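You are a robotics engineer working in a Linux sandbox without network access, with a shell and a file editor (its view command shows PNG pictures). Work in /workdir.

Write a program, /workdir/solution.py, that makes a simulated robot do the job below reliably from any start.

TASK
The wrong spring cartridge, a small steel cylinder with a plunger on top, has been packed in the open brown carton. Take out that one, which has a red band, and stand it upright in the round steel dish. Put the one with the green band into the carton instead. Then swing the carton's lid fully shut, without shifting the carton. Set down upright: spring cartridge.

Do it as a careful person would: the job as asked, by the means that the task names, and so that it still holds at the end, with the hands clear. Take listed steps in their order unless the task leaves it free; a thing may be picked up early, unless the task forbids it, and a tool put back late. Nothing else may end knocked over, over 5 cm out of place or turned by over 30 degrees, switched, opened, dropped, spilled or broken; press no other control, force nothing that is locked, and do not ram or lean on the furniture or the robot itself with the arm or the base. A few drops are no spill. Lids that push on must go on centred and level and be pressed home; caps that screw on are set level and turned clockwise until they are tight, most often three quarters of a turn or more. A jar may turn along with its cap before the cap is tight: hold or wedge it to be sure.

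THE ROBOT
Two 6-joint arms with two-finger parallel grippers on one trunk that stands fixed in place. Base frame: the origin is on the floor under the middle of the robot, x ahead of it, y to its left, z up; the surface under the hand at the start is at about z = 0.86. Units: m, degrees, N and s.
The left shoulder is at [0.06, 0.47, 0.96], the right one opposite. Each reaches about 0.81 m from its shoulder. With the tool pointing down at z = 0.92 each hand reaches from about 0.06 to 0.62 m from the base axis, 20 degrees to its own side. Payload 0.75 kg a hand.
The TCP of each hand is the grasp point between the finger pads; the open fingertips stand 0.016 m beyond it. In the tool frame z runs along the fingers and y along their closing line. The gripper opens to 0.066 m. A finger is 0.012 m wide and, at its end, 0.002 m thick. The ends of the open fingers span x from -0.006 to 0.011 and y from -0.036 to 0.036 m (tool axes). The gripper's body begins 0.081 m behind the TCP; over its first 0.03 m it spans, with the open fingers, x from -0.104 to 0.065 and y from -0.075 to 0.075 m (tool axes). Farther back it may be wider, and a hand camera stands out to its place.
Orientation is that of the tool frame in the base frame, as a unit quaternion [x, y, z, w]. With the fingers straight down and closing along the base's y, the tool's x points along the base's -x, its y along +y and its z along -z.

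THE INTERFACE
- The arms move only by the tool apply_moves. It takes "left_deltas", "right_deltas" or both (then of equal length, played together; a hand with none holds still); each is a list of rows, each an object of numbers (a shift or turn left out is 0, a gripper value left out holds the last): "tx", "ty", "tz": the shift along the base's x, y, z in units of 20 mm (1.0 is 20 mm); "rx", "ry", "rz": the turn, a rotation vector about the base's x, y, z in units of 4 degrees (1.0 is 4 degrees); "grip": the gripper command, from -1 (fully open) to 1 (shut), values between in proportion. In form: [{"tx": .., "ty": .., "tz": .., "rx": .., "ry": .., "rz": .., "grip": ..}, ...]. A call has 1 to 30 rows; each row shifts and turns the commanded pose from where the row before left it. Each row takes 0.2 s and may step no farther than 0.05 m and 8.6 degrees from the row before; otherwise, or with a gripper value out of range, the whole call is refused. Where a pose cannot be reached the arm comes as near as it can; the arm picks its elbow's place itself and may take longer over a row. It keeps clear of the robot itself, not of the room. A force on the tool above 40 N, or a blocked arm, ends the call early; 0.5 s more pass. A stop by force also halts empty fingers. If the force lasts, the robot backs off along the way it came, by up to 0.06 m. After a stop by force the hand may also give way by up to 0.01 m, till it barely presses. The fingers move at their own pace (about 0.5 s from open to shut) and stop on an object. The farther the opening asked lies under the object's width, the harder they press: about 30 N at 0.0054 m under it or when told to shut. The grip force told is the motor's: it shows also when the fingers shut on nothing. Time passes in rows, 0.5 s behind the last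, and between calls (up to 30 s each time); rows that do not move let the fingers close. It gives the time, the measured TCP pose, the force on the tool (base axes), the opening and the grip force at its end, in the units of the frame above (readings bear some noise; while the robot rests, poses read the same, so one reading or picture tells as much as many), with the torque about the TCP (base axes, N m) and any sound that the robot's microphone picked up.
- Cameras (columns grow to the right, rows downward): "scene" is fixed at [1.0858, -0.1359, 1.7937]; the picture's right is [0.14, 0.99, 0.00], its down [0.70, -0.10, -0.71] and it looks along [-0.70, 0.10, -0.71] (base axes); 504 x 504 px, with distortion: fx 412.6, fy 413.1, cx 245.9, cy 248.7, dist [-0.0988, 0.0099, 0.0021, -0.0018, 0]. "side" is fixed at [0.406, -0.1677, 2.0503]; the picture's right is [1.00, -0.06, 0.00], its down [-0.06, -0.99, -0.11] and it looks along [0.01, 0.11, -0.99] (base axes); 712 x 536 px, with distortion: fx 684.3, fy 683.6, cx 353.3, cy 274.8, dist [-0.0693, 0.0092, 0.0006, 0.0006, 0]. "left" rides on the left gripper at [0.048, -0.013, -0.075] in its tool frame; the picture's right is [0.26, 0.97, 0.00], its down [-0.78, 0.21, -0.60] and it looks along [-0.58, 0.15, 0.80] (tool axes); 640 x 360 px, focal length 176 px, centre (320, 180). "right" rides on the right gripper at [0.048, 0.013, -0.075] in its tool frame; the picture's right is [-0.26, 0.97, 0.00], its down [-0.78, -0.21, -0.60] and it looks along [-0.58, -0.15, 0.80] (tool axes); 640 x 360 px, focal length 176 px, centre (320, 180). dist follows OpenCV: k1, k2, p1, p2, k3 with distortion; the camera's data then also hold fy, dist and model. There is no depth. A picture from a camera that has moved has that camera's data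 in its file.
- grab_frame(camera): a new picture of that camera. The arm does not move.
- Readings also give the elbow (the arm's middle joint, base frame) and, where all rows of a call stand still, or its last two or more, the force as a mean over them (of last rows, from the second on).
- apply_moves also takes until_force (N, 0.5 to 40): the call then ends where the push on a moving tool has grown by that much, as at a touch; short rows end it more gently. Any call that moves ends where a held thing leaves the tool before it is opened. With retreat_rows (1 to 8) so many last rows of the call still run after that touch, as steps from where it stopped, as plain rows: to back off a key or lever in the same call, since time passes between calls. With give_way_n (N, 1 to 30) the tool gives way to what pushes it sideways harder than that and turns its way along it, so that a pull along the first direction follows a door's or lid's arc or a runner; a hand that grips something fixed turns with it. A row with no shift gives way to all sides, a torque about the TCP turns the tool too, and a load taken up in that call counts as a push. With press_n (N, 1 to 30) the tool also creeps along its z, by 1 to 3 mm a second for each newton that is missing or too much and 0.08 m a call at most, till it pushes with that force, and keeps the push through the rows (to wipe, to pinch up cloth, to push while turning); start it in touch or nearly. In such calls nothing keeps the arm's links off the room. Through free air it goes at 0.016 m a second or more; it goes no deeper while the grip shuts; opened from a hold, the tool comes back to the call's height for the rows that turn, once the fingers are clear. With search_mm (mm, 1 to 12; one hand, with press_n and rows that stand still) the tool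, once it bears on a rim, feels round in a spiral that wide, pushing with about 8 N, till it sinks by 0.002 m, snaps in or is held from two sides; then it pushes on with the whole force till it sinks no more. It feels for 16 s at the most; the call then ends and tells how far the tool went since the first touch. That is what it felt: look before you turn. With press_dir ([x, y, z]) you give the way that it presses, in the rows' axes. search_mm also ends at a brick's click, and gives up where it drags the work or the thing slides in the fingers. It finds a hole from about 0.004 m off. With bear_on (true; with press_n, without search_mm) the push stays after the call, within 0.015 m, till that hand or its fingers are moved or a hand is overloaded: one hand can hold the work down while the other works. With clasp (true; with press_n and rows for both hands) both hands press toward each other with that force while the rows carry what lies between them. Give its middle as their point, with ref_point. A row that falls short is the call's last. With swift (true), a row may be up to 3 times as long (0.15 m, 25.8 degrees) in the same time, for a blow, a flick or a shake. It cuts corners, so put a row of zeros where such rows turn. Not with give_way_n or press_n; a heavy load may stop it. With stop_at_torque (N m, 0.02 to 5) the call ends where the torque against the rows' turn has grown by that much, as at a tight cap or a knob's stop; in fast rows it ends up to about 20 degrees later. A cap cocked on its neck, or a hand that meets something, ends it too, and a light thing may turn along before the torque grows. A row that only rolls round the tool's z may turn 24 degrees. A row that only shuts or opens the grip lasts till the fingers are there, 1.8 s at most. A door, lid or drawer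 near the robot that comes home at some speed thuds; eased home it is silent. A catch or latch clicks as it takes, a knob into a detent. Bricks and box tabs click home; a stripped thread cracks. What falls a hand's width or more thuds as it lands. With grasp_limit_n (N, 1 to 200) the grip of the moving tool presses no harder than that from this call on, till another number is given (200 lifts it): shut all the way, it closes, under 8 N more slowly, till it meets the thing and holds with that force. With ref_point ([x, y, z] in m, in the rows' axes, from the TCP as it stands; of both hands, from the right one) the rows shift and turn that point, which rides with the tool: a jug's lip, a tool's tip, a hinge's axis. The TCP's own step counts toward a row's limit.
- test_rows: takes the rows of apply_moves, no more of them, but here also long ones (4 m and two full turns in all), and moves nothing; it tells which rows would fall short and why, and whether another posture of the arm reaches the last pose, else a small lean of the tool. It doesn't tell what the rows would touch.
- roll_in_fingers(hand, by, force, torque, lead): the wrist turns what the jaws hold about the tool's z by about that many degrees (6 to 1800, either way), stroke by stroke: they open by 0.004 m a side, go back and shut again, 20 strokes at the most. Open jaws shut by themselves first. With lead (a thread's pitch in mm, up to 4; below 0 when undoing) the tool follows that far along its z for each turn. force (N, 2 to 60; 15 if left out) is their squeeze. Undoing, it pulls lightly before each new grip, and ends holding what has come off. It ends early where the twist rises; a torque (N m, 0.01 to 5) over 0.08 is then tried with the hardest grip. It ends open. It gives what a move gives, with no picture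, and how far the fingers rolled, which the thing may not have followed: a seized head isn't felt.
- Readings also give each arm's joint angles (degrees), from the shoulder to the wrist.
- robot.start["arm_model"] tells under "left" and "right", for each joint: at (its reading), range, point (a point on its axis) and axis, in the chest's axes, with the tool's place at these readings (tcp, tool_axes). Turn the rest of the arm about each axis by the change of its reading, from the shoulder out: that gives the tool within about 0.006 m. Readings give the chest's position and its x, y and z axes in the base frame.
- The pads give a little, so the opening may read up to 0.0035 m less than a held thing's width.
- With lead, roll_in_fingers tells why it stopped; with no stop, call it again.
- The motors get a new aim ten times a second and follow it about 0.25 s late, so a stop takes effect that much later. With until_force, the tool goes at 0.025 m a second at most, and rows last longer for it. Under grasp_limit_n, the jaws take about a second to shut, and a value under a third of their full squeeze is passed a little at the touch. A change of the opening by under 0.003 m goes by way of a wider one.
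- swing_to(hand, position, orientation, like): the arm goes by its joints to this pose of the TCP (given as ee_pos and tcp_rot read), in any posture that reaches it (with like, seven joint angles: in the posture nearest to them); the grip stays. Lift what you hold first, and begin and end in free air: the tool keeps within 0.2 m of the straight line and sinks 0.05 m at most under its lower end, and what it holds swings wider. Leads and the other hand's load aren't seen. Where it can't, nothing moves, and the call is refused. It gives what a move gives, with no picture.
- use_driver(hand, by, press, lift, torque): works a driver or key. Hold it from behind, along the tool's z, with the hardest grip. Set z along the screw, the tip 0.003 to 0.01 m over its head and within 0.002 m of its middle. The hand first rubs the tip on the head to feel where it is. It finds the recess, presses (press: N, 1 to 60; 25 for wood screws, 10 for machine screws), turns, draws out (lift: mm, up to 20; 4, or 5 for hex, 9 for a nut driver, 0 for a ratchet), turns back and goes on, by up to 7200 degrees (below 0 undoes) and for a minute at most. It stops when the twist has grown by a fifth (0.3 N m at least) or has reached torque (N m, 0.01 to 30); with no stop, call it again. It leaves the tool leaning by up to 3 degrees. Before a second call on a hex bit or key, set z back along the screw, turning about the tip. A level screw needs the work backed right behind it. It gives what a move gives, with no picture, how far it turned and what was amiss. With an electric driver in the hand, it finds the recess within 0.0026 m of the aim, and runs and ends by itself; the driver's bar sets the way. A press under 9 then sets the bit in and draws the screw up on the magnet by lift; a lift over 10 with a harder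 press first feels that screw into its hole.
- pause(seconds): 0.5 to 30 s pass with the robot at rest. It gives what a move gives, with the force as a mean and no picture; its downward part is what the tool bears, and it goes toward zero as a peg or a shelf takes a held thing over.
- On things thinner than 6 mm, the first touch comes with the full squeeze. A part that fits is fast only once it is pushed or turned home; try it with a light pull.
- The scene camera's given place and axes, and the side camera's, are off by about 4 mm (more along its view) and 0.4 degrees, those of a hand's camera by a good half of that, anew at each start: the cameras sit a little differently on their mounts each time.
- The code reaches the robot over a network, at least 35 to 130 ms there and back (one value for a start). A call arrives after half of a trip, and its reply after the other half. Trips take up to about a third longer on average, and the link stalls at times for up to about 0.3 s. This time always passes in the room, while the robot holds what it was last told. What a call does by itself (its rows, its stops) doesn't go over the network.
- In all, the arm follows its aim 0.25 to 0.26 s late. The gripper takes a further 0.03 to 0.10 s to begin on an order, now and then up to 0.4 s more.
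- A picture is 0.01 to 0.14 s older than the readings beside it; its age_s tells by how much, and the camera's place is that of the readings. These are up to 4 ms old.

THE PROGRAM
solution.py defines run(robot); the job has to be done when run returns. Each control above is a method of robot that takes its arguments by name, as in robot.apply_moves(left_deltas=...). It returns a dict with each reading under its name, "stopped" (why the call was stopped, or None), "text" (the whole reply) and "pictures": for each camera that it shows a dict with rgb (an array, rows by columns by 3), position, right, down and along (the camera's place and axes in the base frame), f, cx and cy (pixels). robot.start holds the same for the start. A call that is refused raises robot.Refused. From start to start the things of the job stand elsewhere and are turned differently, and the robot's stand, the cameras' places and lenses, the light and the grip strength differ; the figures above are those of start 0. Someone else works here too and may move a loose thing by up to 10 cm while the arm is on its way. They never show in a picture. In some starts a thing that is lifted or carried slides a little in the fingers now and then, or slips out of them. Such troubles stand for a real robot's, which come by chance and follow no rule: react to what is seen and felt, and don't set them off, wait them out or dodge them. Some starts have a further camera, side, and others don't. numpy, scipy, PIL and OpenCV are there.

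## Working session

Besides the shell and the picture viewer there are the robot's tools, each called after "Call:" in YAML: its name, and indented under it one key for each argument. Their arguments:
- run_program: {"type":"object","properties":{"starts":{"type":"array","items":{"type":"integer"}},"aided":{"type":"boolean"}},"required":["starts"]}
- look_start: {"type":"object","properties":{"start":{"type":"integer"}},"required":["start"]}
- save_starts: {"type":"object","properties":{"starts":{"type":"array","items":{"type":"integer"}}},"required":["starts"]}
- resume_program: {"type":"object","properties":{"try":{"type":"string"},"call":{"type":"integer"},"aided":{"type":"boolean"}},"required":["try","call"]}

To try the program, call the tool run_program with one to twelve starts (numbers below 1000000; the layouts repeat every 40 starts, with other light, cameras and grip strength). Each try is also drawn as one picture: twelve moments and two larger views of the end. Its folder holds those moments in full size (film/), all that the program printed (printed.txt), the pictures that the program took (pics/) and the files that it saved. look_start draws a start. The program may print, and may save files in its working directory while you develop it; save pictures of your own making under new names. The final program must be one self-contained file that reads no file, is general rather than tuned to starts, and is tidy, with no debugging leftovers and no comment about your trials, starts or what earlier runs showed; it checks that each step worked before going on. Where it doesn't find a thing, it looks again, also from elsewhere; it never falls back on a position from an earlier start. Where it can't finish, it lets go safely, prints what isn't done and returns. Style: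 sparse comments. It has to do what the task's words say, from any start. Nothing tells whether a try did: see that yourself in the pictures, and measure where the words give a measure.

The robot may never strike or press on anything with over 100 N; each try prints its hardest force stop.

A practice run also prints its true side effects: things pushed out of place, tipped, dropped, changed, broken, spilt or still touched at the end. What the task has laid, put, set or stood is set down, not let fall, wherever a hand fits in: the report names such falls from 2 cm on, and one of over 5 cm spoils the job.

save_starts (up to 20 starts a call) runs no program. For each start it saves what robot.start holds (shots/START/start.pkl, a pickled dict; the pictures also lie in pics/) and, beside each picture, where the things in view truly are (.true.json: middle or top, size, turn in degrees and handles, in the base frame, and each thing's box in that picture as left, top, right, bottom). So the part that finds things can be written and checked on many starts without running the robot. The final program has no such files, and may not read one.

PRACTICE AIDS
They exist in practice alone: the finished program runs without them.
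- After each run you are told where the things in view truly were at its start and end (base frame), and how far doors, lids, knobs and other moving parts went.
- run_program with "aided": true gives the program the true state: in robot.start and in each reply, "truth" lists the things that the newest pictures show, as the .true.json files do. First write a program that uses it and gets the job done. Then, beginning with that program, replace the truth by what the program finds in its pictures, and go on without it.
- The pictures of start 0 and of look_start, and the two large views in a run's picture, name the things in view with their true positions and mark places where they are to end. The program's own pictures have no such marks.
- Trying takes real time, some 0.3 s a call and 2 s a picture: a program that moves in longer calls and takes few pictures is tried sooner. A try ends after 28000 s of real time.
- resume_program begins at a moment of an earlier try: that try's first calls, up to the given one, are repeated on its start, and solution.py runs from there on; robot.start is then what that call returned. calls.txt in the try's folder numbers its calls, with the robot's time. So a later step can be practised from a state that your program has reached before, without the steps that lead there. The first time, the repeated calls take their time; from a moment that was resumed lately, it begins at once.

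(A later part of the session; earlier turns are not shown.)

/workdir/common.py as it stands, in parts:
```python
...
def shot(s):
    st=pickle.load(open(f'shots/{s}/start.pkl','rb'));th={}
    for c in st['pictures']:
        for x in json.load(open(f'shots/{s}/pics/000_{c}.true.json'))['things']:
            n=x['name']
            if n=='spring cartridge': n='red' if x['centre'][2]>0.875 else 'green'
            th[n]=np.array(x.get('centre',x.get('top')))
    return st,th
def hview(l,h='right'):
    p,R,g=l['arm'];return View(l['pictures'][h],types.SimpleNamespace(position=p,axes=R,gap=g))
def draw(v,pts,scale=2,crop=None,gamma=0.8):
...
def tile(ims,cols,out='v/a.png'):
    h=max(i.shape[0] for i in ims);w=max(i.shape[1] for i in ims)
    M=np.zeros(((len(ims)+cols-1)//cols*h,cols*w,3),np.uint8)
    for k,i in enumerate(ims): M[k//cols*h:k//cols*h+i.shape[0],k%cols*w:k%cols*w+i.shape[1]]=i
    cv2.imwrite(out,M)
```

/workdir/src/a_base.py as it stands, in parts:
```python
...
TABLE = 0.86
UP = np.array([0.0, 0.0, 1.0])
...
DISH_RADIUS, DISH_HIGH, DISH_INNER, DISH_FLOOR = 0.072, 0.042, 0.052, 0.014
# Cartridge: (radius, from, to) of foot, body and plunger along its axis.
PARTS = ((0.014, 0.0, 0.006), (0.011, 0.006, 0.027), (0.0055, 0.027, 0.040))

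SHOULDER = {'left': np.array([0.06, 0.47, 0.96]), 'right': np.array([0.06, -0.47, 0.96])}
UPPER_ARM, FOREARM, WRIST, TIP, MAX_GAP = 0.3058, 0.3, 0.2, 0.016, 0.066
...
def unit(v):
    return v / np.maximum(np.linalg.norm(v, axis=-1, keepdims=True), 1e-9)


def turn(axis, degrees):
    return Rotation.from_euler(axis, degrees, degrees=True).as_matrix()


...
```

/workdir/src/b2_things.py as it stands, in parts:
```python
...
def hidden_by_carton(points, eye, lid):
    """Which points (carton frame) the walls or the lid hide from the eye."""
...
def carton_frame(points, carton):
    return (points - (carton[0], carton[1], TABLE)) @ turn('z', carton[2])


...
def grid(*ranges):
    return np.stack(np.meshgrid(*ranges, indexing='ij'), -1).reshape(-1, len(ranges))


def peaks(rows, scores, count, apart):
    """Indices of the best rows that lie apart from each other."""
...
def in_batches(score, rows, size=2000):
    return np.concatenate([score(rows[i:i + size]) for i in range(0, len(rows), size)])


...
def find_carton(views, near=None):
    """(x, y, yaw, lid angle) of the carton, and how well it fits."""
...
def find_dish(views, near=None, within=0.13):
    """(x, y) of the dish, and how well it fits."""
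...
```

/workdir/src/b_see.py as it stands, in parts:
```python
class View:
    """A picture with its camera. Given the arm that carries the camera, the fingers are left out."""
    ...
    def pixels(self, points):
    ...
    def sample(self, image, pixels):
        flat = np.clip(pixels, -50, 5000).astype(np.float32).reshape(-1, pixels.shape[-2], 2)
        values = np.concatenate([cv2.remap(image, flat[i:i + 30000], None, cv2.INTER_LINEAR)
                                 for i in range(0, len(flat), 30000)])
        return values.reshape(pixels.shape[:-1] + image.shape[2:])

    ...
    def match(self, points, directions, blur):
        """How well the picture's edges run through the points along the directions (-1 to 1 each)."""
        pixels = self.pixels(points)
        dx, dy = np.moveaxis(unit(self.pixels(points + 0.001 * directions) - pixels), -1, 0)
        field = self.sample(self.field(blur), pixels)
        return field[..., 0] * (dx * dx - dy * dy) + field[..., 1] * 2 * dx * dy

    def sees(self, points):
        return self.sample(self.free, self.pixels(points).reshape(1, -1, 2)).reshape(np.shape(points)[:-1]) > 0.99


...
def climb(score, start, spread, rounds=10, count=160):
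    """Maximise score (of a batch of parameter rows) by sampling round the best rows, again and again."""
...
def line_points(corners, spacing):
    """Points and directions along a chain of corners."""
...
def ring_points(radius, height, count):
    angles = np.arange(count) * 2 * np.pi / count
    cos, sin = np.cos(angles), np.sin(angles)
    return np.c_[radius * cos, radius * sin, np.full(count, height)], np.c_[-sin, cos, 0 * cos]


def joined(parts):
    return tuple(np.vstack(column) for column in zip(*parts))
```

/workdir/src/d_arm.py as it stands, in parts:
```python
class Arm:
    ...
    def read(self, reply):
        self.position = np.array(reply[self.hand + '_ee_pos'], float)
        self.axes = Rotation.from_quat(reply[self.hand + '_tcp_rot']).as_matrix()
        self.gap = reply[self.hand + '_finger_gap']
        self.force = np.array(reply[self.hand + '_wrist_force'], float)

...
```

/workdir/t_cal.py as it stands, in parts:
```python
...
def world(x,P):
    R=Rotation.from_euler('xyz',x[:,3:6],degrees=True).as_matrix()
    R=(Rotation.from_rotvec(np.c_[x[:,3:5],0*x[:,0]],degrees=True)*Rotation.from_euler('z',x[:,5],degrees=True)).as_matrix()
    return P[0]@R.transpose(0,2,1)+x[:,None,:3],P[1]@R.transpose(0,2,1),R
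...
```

View /workdir/v/a.png

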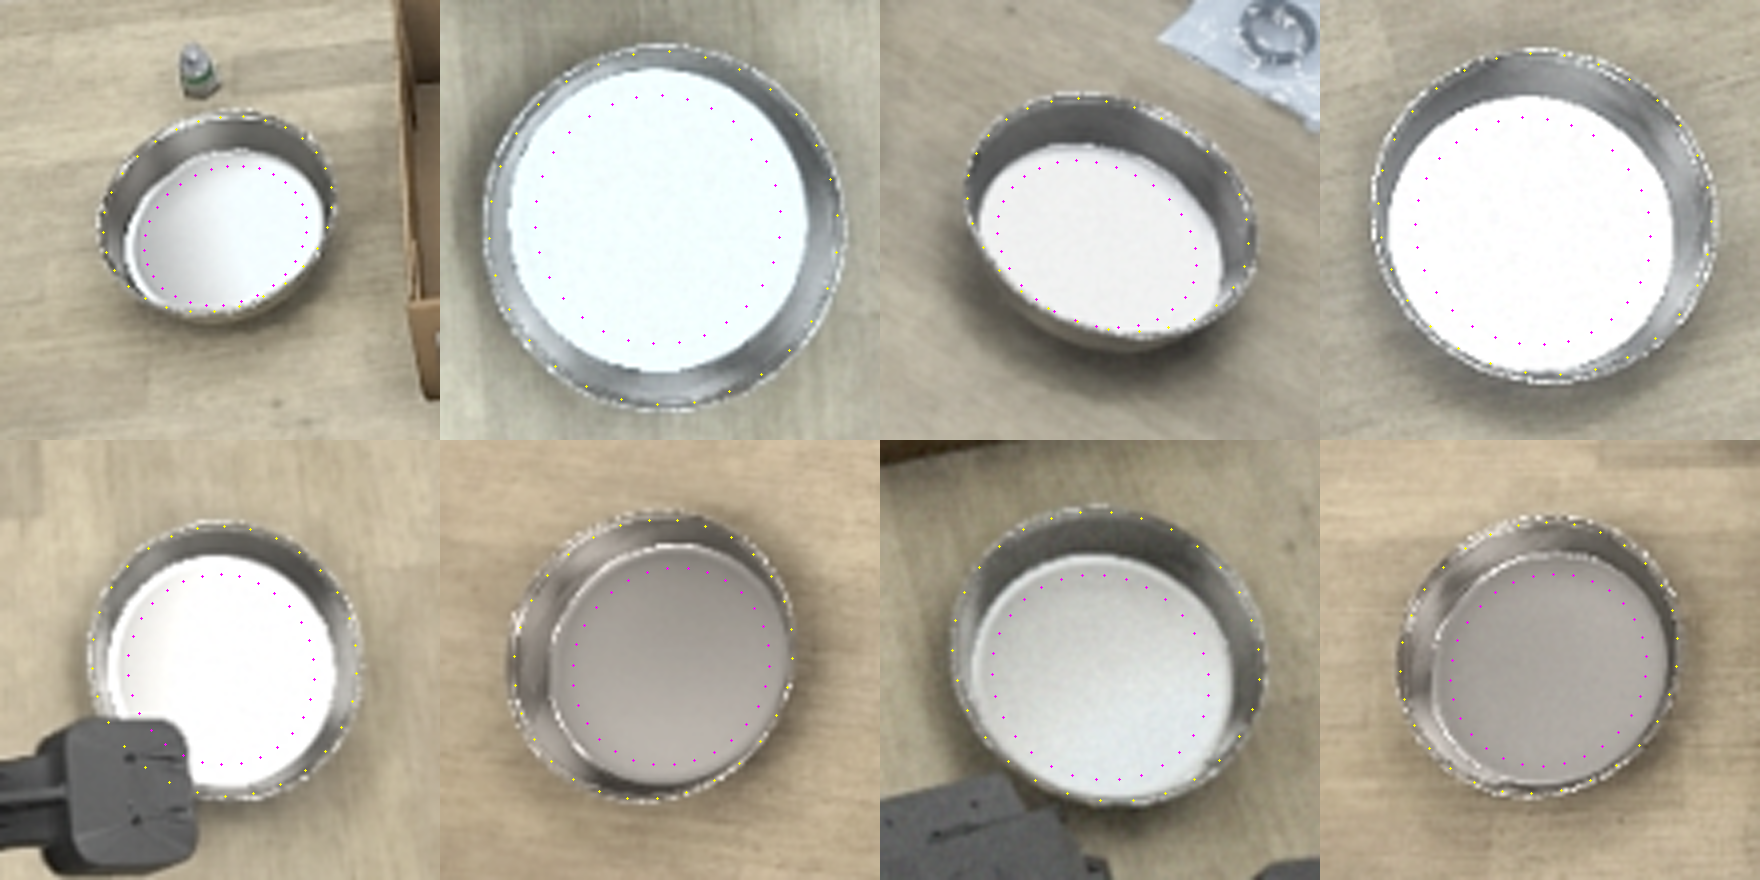

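```bash
cd /workdir; sed -i 's/^DISH_RADIUS.*/DISH_RADIUS, DISH_HIGH, DISH_INNER, DISH_FLOOR = 0.075, 0.042, 0.063, 0.014/' src/a_base.py; cat > z.py <<'E'
from common import *
ims=[]
for c in('scene','side'):
  for s in range(40):
    st,th=shot(s);v=View(st['pictures'][c]);im=draw(v,[],4,(v.pixels(th['green']),19),1);cv2.putText(im,str(s),(2,12),0,0.45,(0,0,255));ims.append(im)
tile(ims,10)
E
python3 z.py
```

```text
(no output)
```

View /workdir/v/a.png

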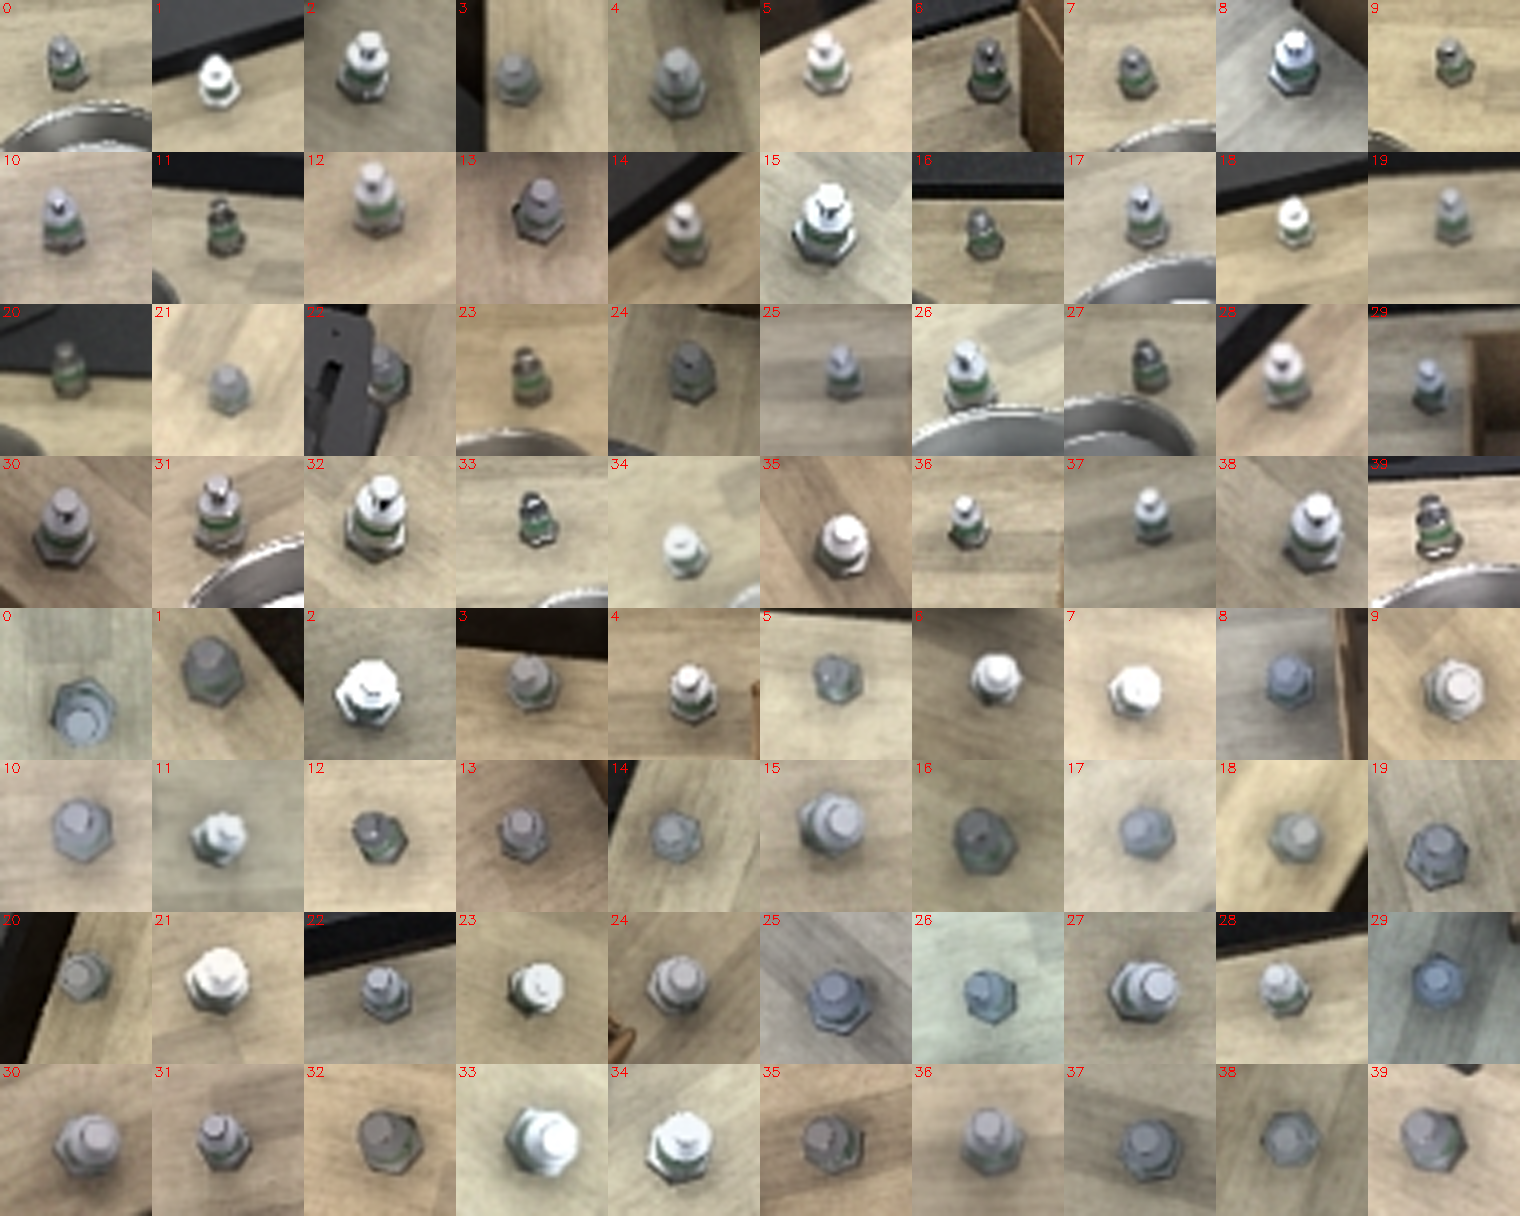

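```bash
cd /workdir; python3 - <<'E'
s=open('src/a_base.py').read()
a=s.index('# Cartridge:');b=s.index('SHOULDER =')
s=s[:a]+'''# Cartridge: (radius, from, to) of its foot, body and plunger head, along its axis from its middle.
MIDDLE, BODY, BAND = 0.016, 0.0106, 0.004
PARTS = ((0.013, -MIDDLE, -0.011), (BODY, -MIDDLE, 0.011), (0.006, 0.021, 0.024))

'''+s[b:]
open('src/a_base.py','w').write(s)
E
cat > src/b3_cart.py <<'E'
def across(axis):
    """Two unit vectors square to the axis and to each other."""
    first = unit(np.cross(axis, (0.31, 0.95, 0.02)))
    return first, np.cross(axis, first)


def blob_scores(view, middles):
    """How much each place looks like a small steel thing alone on wood or card."""
    tones = view.tones(0.8)
    first, second = across(unit(middles - view.position))

    def disc(radius, count):
        offsets = ring_points(radius, 0, count)[0]
        return view.pixels(middles[:, None] + offsets[:, :1] * first[:, None] + offsets[:, 1:2] * second[:, None])

    inner, outer = disc(0.007, 6), disc(0.026, 12)
    inside, around = view.sample(tones, inner), view.sample(tones, outer)
    ground = np.median(around, 1, keepdims=True)
    warm = np.float32([0, 0.5, 1])
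    cooler = np.quantile(around @ warm, 0.25, axis=1) - (inside @ warm).mean(1)
    stands_out = np.minimum(np.abs(inside - ground)[..., 0], 0.4).mean(1)
    untidy = np.quantile(np.abs(around - ground)[..., 0], 0.65, axis=1)
    seen = view.sample(view.free, inner).min(1) * (view.sample(view.free, outer).mean(1) > 0.6)
    return seen * (cooler + 0.3 * stands_out - 0.6 * untidy)


def likely_spots(views, world, near=None, within=0.14, count=4):
    """Middles of what may be cartridges on the bench or in the carton, likeliest first, with their scores."""
    if near is None:
        xy = grid(np.arange(0.17, 0.62, 0.004), np.arange(-0.62, 0.3, 0.004))
    else:
        xy = grid(*[np.arange(-within, within, 0.003)] * 2) + near[:2]
    middles = np.c_[xy, np.full(len(xy), TABLE + MIDDLE)]
    carton = world['carton']
    total = np.zeros(len(xy))
    for view in views:
        scores = in_batches(lambda rows: blob_scores(view, rows), middles, 10000)
        scores[hidden_by_carton(carton_frame(middles, carton), carton_frame(view.position, carton), carton[3])] = 0
        scores = np.maximum(scores, 0).astype(np.float32).reshape(len(np.unique(xy[:, 0])), -1)
        slack = cv2.dilate(scores, np.ones((5, 5))) if len(views) > 1 else scores
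        total += (0.7 * slack + 0.3 * scores).ravel() / len(views)
    total[np.linalg.norm(xy - world['dish'], axis=1) < DISH_RADIUS] = 0
    return [(middles[i], total[i]) for i in peaks(middles, total, count, 0.03)]


def cartridge_edges(eye):
    """The edges of a cartridge that an eye at this place (in its own frame) sees."""
    (foot, bottom, foot_top), (_, _, top), (head, _, head_top) = PARTS
    parts = [ring_points(head, head_top, 20)] + [ring_points(BODY, z, 28) for z in (top, BAND, -BAND)]
    corners = ring_points(foot / np.cos(np.pi / 6), foot_top if eye[2] > 0 else bottom, 6)[0]
    parts.append(line_points(np.vstack([corners, corners[:1]]), 0.003))
    if abs(unit(eye)[2]) < 0.8:
        side = BODY * unit(np.cross(UP, eye))
        parts += [line_points([s * side + foot_top * UP, s * side + top * UP], 0.003) for s in (-1, 1)]
    points, directions = joined(parts)
    rays = points[:, None] + np.arange(0.002, 0.05, 0.001)[:, None] * unit(eye - points)[:, None]
    radius, height = np.hypot(rays[..., 0], rays[..., 1]), rays[..., 2]
    hidden = np.any([(radius < r - 3e-4) & (height > low) & (height < high) for r, low, high in PARTS], (0, 2))
    return points[~hidden], directions[~hidden]


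def fit_cartridge(view, middle, axis, within=0.015, depth=0.006, tilt=5.0):
    """Middle and axis of the cartridge near the given ones, and how well it fits."""
    base = np.c_[(*across(axis), axis)]
    sight = unit(middle - view.position)
    shifts = np.array([*across(sight), sight])

    def pose(rows):
        leaning = Rotation.from_rotvec(rows[:, 3:5] @ base.T[:2], degrees=True).as_matrix()
        return middle + rows[:, :3] @ shifts, leaning @ base @ turn('z', rows[:, 5:]).reshape(-1, 3, 3)

    def scorer(guess, blur):
        (centre,), (axes,) = pose(guess[None])
        points, directions = cartridge_edges((view.position - centre) @ axes)
        count = max(view.sees(points @ axes.T + centre).sum(), 0.7 * len(points))

        def score(rows):
            centres, frames = pose(rows)
            frames = frames.transpose(0, 2, 1)
            unlikely = (rows[:, 2] / depth) ** 2 + (rows[:, 3:5] ** 2).sum(1) / tilt ** 2
            return view.match(points @ frames + centres[:, None], directions @ frames, blur).sum(1) / count - 0.004 * unlikely
        return score

    pixel = np.linalg.norm(middle - view.position) / view.focal[0]
    steps = np.arange(-within, within + 1e-6, 1.3 * pixel)
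    rows = grid(steps, steps, [0], [0], [0], [0])
    fits = []
    for i, spin in itertools.product(peaks(rows, in_batches(scorer(np.zeros(6), 1.0), rows), 3, 0.004), (-15, 15)):
        row = rows[i] + (0, 0, 0, 0, 0, spin)
        fits.append(climb(scorer(row, 0.8), row, (pixel, pixel, depth * 0.7, tilt * 0.7, tilt * 0.7, 10), 7, 96))
    row = max(fits, key=lambda fit: fit[1])[0]
    row, fit = climb(scorer(row, 0), row, (pixel / 2, pixel / 2, 0.002, 2, 2, 4), 10, 128)
    (centre,), (axes,) = pose(row[None])
    return centre, axes[:, 2], fit


def band_redness(view, middle, axis):
    """Red against green on the band, beside the bare steel above and below it."""
    toward = view.position - middle
    facing = unit(toward - (toward @ axis) * axis)
    arc = np.radians(np.arange(-50, 51, 10))[:, None]
    ring = middle + BODY * (np.cos(arc) * facing + np.sin(arc) * np.cross(axis, facing))
    tone = view.tones(0.4)[..., 1].copy()
    below, band, above = (view.sample(tone, view.pixels(ring + h * axis)) for h in (-0.008, 0, 0.008))
    return float(np.median(band - (below + above) / 2))


E
cat > t_blob.py <<'E'
from common import *
for s in range(int(sys.argv[1]),40,int(sys.argv[2])):
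    st,th=shot(s);o=[s];t=time.time()
    V=[View(st['pictures'][c]) for c in('scene','side')]
    for vs in(V[:1],V):
        c,f=find_carton(vs,near=np.r_[th['parts carton'][:2],0,110]);c[3]=110;d,g=find_dish(vs)
        S=likely_spots(vs,{'carton':c,'dish':d})
        name=lambda p:'G' if np.linalg.norm(p[:2]-th['green'][:2])<0.025 else 'R' if np.linalg.norm(p[:2]-th['red'][:2])<0.025 else '?'
        o+=['| dish',int(np.linalg.norm(d-th['dish'][:2])*1000),round(g,2),' '.join('%s%.2f'%(name(p),q) for p,q in S)]
    print(*o)
E
export OMP_NUM_THREADS=1; (python3 t_blob.py 0 2 > o1 &  python3 t_blob.py 1 2 > o2; wait); sort -n o1 o2
cat > t_fit.py <<'E'
from common import *
L=pickle.load(open(sys.argv[1]+'/log.pkl','rb'));ims=[]
for l in L:
    v=hview(l);C=[t for t in l['truth'] if t['name']=='spring cartridge']
    c=min(C,key=lambda t:np.linalg.norm(np.array(t['centre'])-v.tcp))['centre'];t=time.time()
    m,a,f=fit_cartridge(v,np.array(c)+0.003*UP,UP,0.025)
    print(l['tag'],((m-c)*1000).round(),a,round(f,2),round(band_redness(v,m,a),2),round(time.time()-t,2))
    B=np.c_[(*across(a),a)];ims.append(draw(v,[cartridge_edges((v.position-m)@B)[0]@B.T+m],3,(v.pixels(m),45)))
tile(ims,7)
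E
python3 t_fit.py runs/009_start2
```

```text
0 | dish 12 0.91 R0.45 G0.22 ?0.18 R0.06 | dish 11 0.86 R0.41 G0.22 ?0.13 ?0.11
1 | dish 9 0.85 R0.43 G0.11 ?0.10 ?0.06 | dish 9 0.83 R0.46 G0.15 ?0.09 ?0.06
2 | dish 8 0.88 R0.40 G0.20 R0.16 ?0.11 | dish 8 0.85 R0.39 G0.21 ?0.14 R0.12
3 | dish 9 0.73 R0.32 G0.22 ?0.05 ?0.04 | dish 5 0.72 R0.38 G0.20 ?0.05 ?0.04
4 | dish 4 0.86 R0.27 G0.20 ?0.11 ?0.10 | dish 1 0.77 R0.34 G0.21 ?0.07 ?0.07
5 | dish 10 0.84 R0.30 G0.20 ?0.04 ?0.03 | dish 8 0.81 R0.36 G0.23 ?0.08 R0.07
6 | dish 2 0.87 R0.41 G0.19 R0.09 ?0.05 | dish 2 0.85 R0.40 G0.21 ?0.14 ?0.13
7 | dish 4 0.87 R0.42 G0.25 ?0.08 ?0.07 | dish 3 0.83 R0.43 G0.23 R0.11 ?0.06
8 | dish 5 0.86 R0.31 G0.17 ?0.09 ?0.08 | dish 3 0.75 R0.34 G0.17 ?0.10 ?0.06
9 | dish 13 0.69 R0.47 G0.23 ?0.06 ?0.06 | dish 4 0.72 R0.43 G0.23 ?0.14 ?0.10
10 | dish 10 0.75 R0.41 G0.24 ?0.16 R0.11 | dish 5 0.74 R0.39 G0.23 R0.10 ?0.09
11 | dish 4 0.72 R0.30 ?0.22 G0.20 ?0.19 | dish 3 0.79 R0.35 G0.20 ?0.11 ?0.10
12 | dish 14 0.86 ?0.27 G0.21 ?0.10 ?0.06 | dish 8 0.8 R0.28 G0.25 ?0.12 R0.09
13 | dish 10 0.41 R0.24 G0.22 ?0.09 ?0.04 | dish 0 0.55 R0.31 G0.21 ?0.07 ?0.07
14 | dish 8 0.88 R0.24 G0.21 ?0.08 ?0.06 | dish 3 0.84 R0.37 G0.19 ?0.08 ?0.07
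15 | dish 5 0.86 R0.38 G0.20 R0.16 ?0.12 | dish 4 0.81 R0.36 G0.21 ?0.13 R0.08
16 | dish 8 0.74 R0.43 G0.24 ?0.20 ?0.10 | dish 5 0.73 R0.46 G0.26 ?0.10 ?0.07
17 | dish 7 0.87 R0.39 G0.21 R0.11 ?0.07 | dish 5 0.81 R0.38 G0.23 ?0.13 ?0.10
18 | dish 3 0.8 R0.47 G0.21 ?0.09 ?0.05 | dish 3 0.8 R0.48 G0.22 ?0.11 ?0.06
19 | dish 8 0.88 R0.43 G0.21 R0.12 ?0.05 | dish 6 0.86 R0.41 G0.22 ?0.16 ?0.09
20 | dish 8 0.71 R0.42 ?0.19 ?0.16 ?0.08 | dish 0 0.75 R0.38 ?0.16 ?0.09 ?0.09
21 | dish 6 0.74 R0.36 G0.23 ?0.04 ?0.04 | dish 4 0.77 R0.39 G0.23 ?0.07 ?0.07
22 | dish 2 0.83 R0.31 ?0.10 ?0.05 ?0.05 | dish 2 0.77 R0.36 G0.10 ?0.07 ?0.07
23 | dish 2 0.72 R0.45 G0.23 ?0.17 ?0.05 | dish 2 0.78 R0.42 G0.26 ?0.15 ?0.09
24 | dish 4 0.81 R0.30 G0.24 ?0.07 ?0.07 | dish 3 0.82 R0.39 G0.25 ?0.05 ?0.04
25 | dish 6 0.74 R0.39 G0.18 ?0.16 R0.08 | dish 1 0.76 R0.42 G0.21 ?0.12 ?0.08
26 | dish 9 0.86 R0.32 G0.19 ?0.07 ?0.04 | dish 5 0.79 R0.30 G0.22 ?0.12 R0.08
27 | dish 11 0.72 R0.39 G0.22 R0.11 ?0.08 | dish 5 0.76 R0.38 G0.23 ?0.13 R0.10
28 | dish 3 0.76 R0.25 G0.20 ?0.05 ?0.04 | dish 4 0.73 R0.30 G0.22 ?0.06 ?0.06
29 | dish 13 0.74 R0.39 ?0.18 G0.16 ?0.07 | dish 3 0.78 R0.42 G0.15 ?0.10 ?0.09
30 | dish 8 0.45 R0.46 G0.21 ?0.16 ?0.09 | dish 4 0.64 R0.41 G0.22 ?0.13 ?0.12
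31 | dish 9 0.85 G0.21 ?0.18 ?0.07 ?0.05 | dish 5 0.77 R0.20 G0.20 R0.13 ?0.08
32 | dish 6 0.86 R0.44 G0.22 R0.09 ?0.08 | dish 3 0.84 R0.42 G0.25 ?0.17 R0.09
33 | dish 10 0.84 R0.42 G0.26 ?0.17 G0.07 | dish 5 0.8 R0.34 G0.25 ?0.15 R0.14
34 | dish 16 0.83 R0.43 G0.22 ?0.07 ?0.04 | dish 7 0.81 R0.43 G0.20 ?0.11 ?0.07
35 | dish 6 0.61 R0.37 G0.28 ?0.10 ?0.09 | dish 5 0.66 R0.43 G0.26 ?0.08 ?0.07
36 | dish 16 0.8 R0.44 G0.21 ?0.16 ?0.08 | dish 9 0.76 R0.39 G0.20 ?0.10 ?0.10
37 | dish 13 0.87 R0.40 G0.21 R0.10 ?0.07 | dish 8 0.83 R0.40 G0.21 ?0.19 ?0.07
38 | dish 10 0.9 R0.45 G0.24 ?0.20 R0.11 | dish 4 0.85 R0.41 G0.22 R0.14 ?0.11
39 | dish 4 0.77 R0.40 G0.20 ?0.18 ?0.18 | dish 5 0.79 R0.36 G0.23 ?0.14 ?0.09
red_top [12.  2. -0.] [-0.05 -0.    1.  ] 0.66 0.0 0.23
red_mid [5. 3. 1.] [-0.05  0.04  1.  ] 0.67 -0.0 0.23
red_hover [1. 5. 4.] [-0.05  0.02  1.  ] 0.65 0.19 0.25
red_low [-2.  6.  4.] [-0.06  0.04  1.  ] 0.7 0.25 0.27
red_shut [-2.  5.  2.] [0.01 0.01 1.  ] 0.63 0.36 0.27
red_up [-1.  5.  2.] [0.04 0.01 1.  ] 0.62 0.5 0.27
dish_top [ 1. -2.  0.] [0.03 0.   1.  ] 0.62 0.44 0.26
dish_hover [0. 0. 3.] [0.01 0.   1.  ] 0.6 0.37 0.26
dish_low [-1.  0.  0.] [0.07 0.02 1.  ] 0.52 0.14 0.27
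dish_open [0. 0. 3.] [-0.04  0.03  1.  ] 0.55 0.04 0.28
dish_up [ 7. -8.  7.] [-0.05  0.04  1.  ] 0.41 -0.0 0.22
green_top [14. -3.  9.] [-0.01  0.    1.  ] 0.49 -0.01 0.2
green_mid [10.  2.  4.] [-0.07  0.01  1.  ] 0.48 -0.06 0.21
green_hover [7. 4. 4.] [-0.07  0.01  1.  ] 0.57 -0.17 0.22
green_low [4. 6. 3.] [-0.07  0.01  1.  ] 0.55 -0.29 0.25
green_shut [5. 2. 4.] [-0.02  0.1   0.99] 0.37 0.03 0.25
green_up [ 5.  6. -0.] [-0.06  0.01  1.  ] 0.46 -0.3 0.24
box_top [-2.  4. -0.] [0.05 0.   1.  ] 0.4 -0.42 0.24
box_hover [-1.  5.  2.] [-0.01  0.05  1.  ] 0.36 -0.12 0.24
box_low [-3.  4.  1.] [-0.05  0.05  1.  ] 0.36 -0.13 0.24
box_open [-2.  6.  4.] [-0.05  0.07  1.  ] 0.59 -0.31 0.25
box_up [ 9.  2. -0.] [-0.05  0.02  1.  ] 0.66 -0.0 0.17
```

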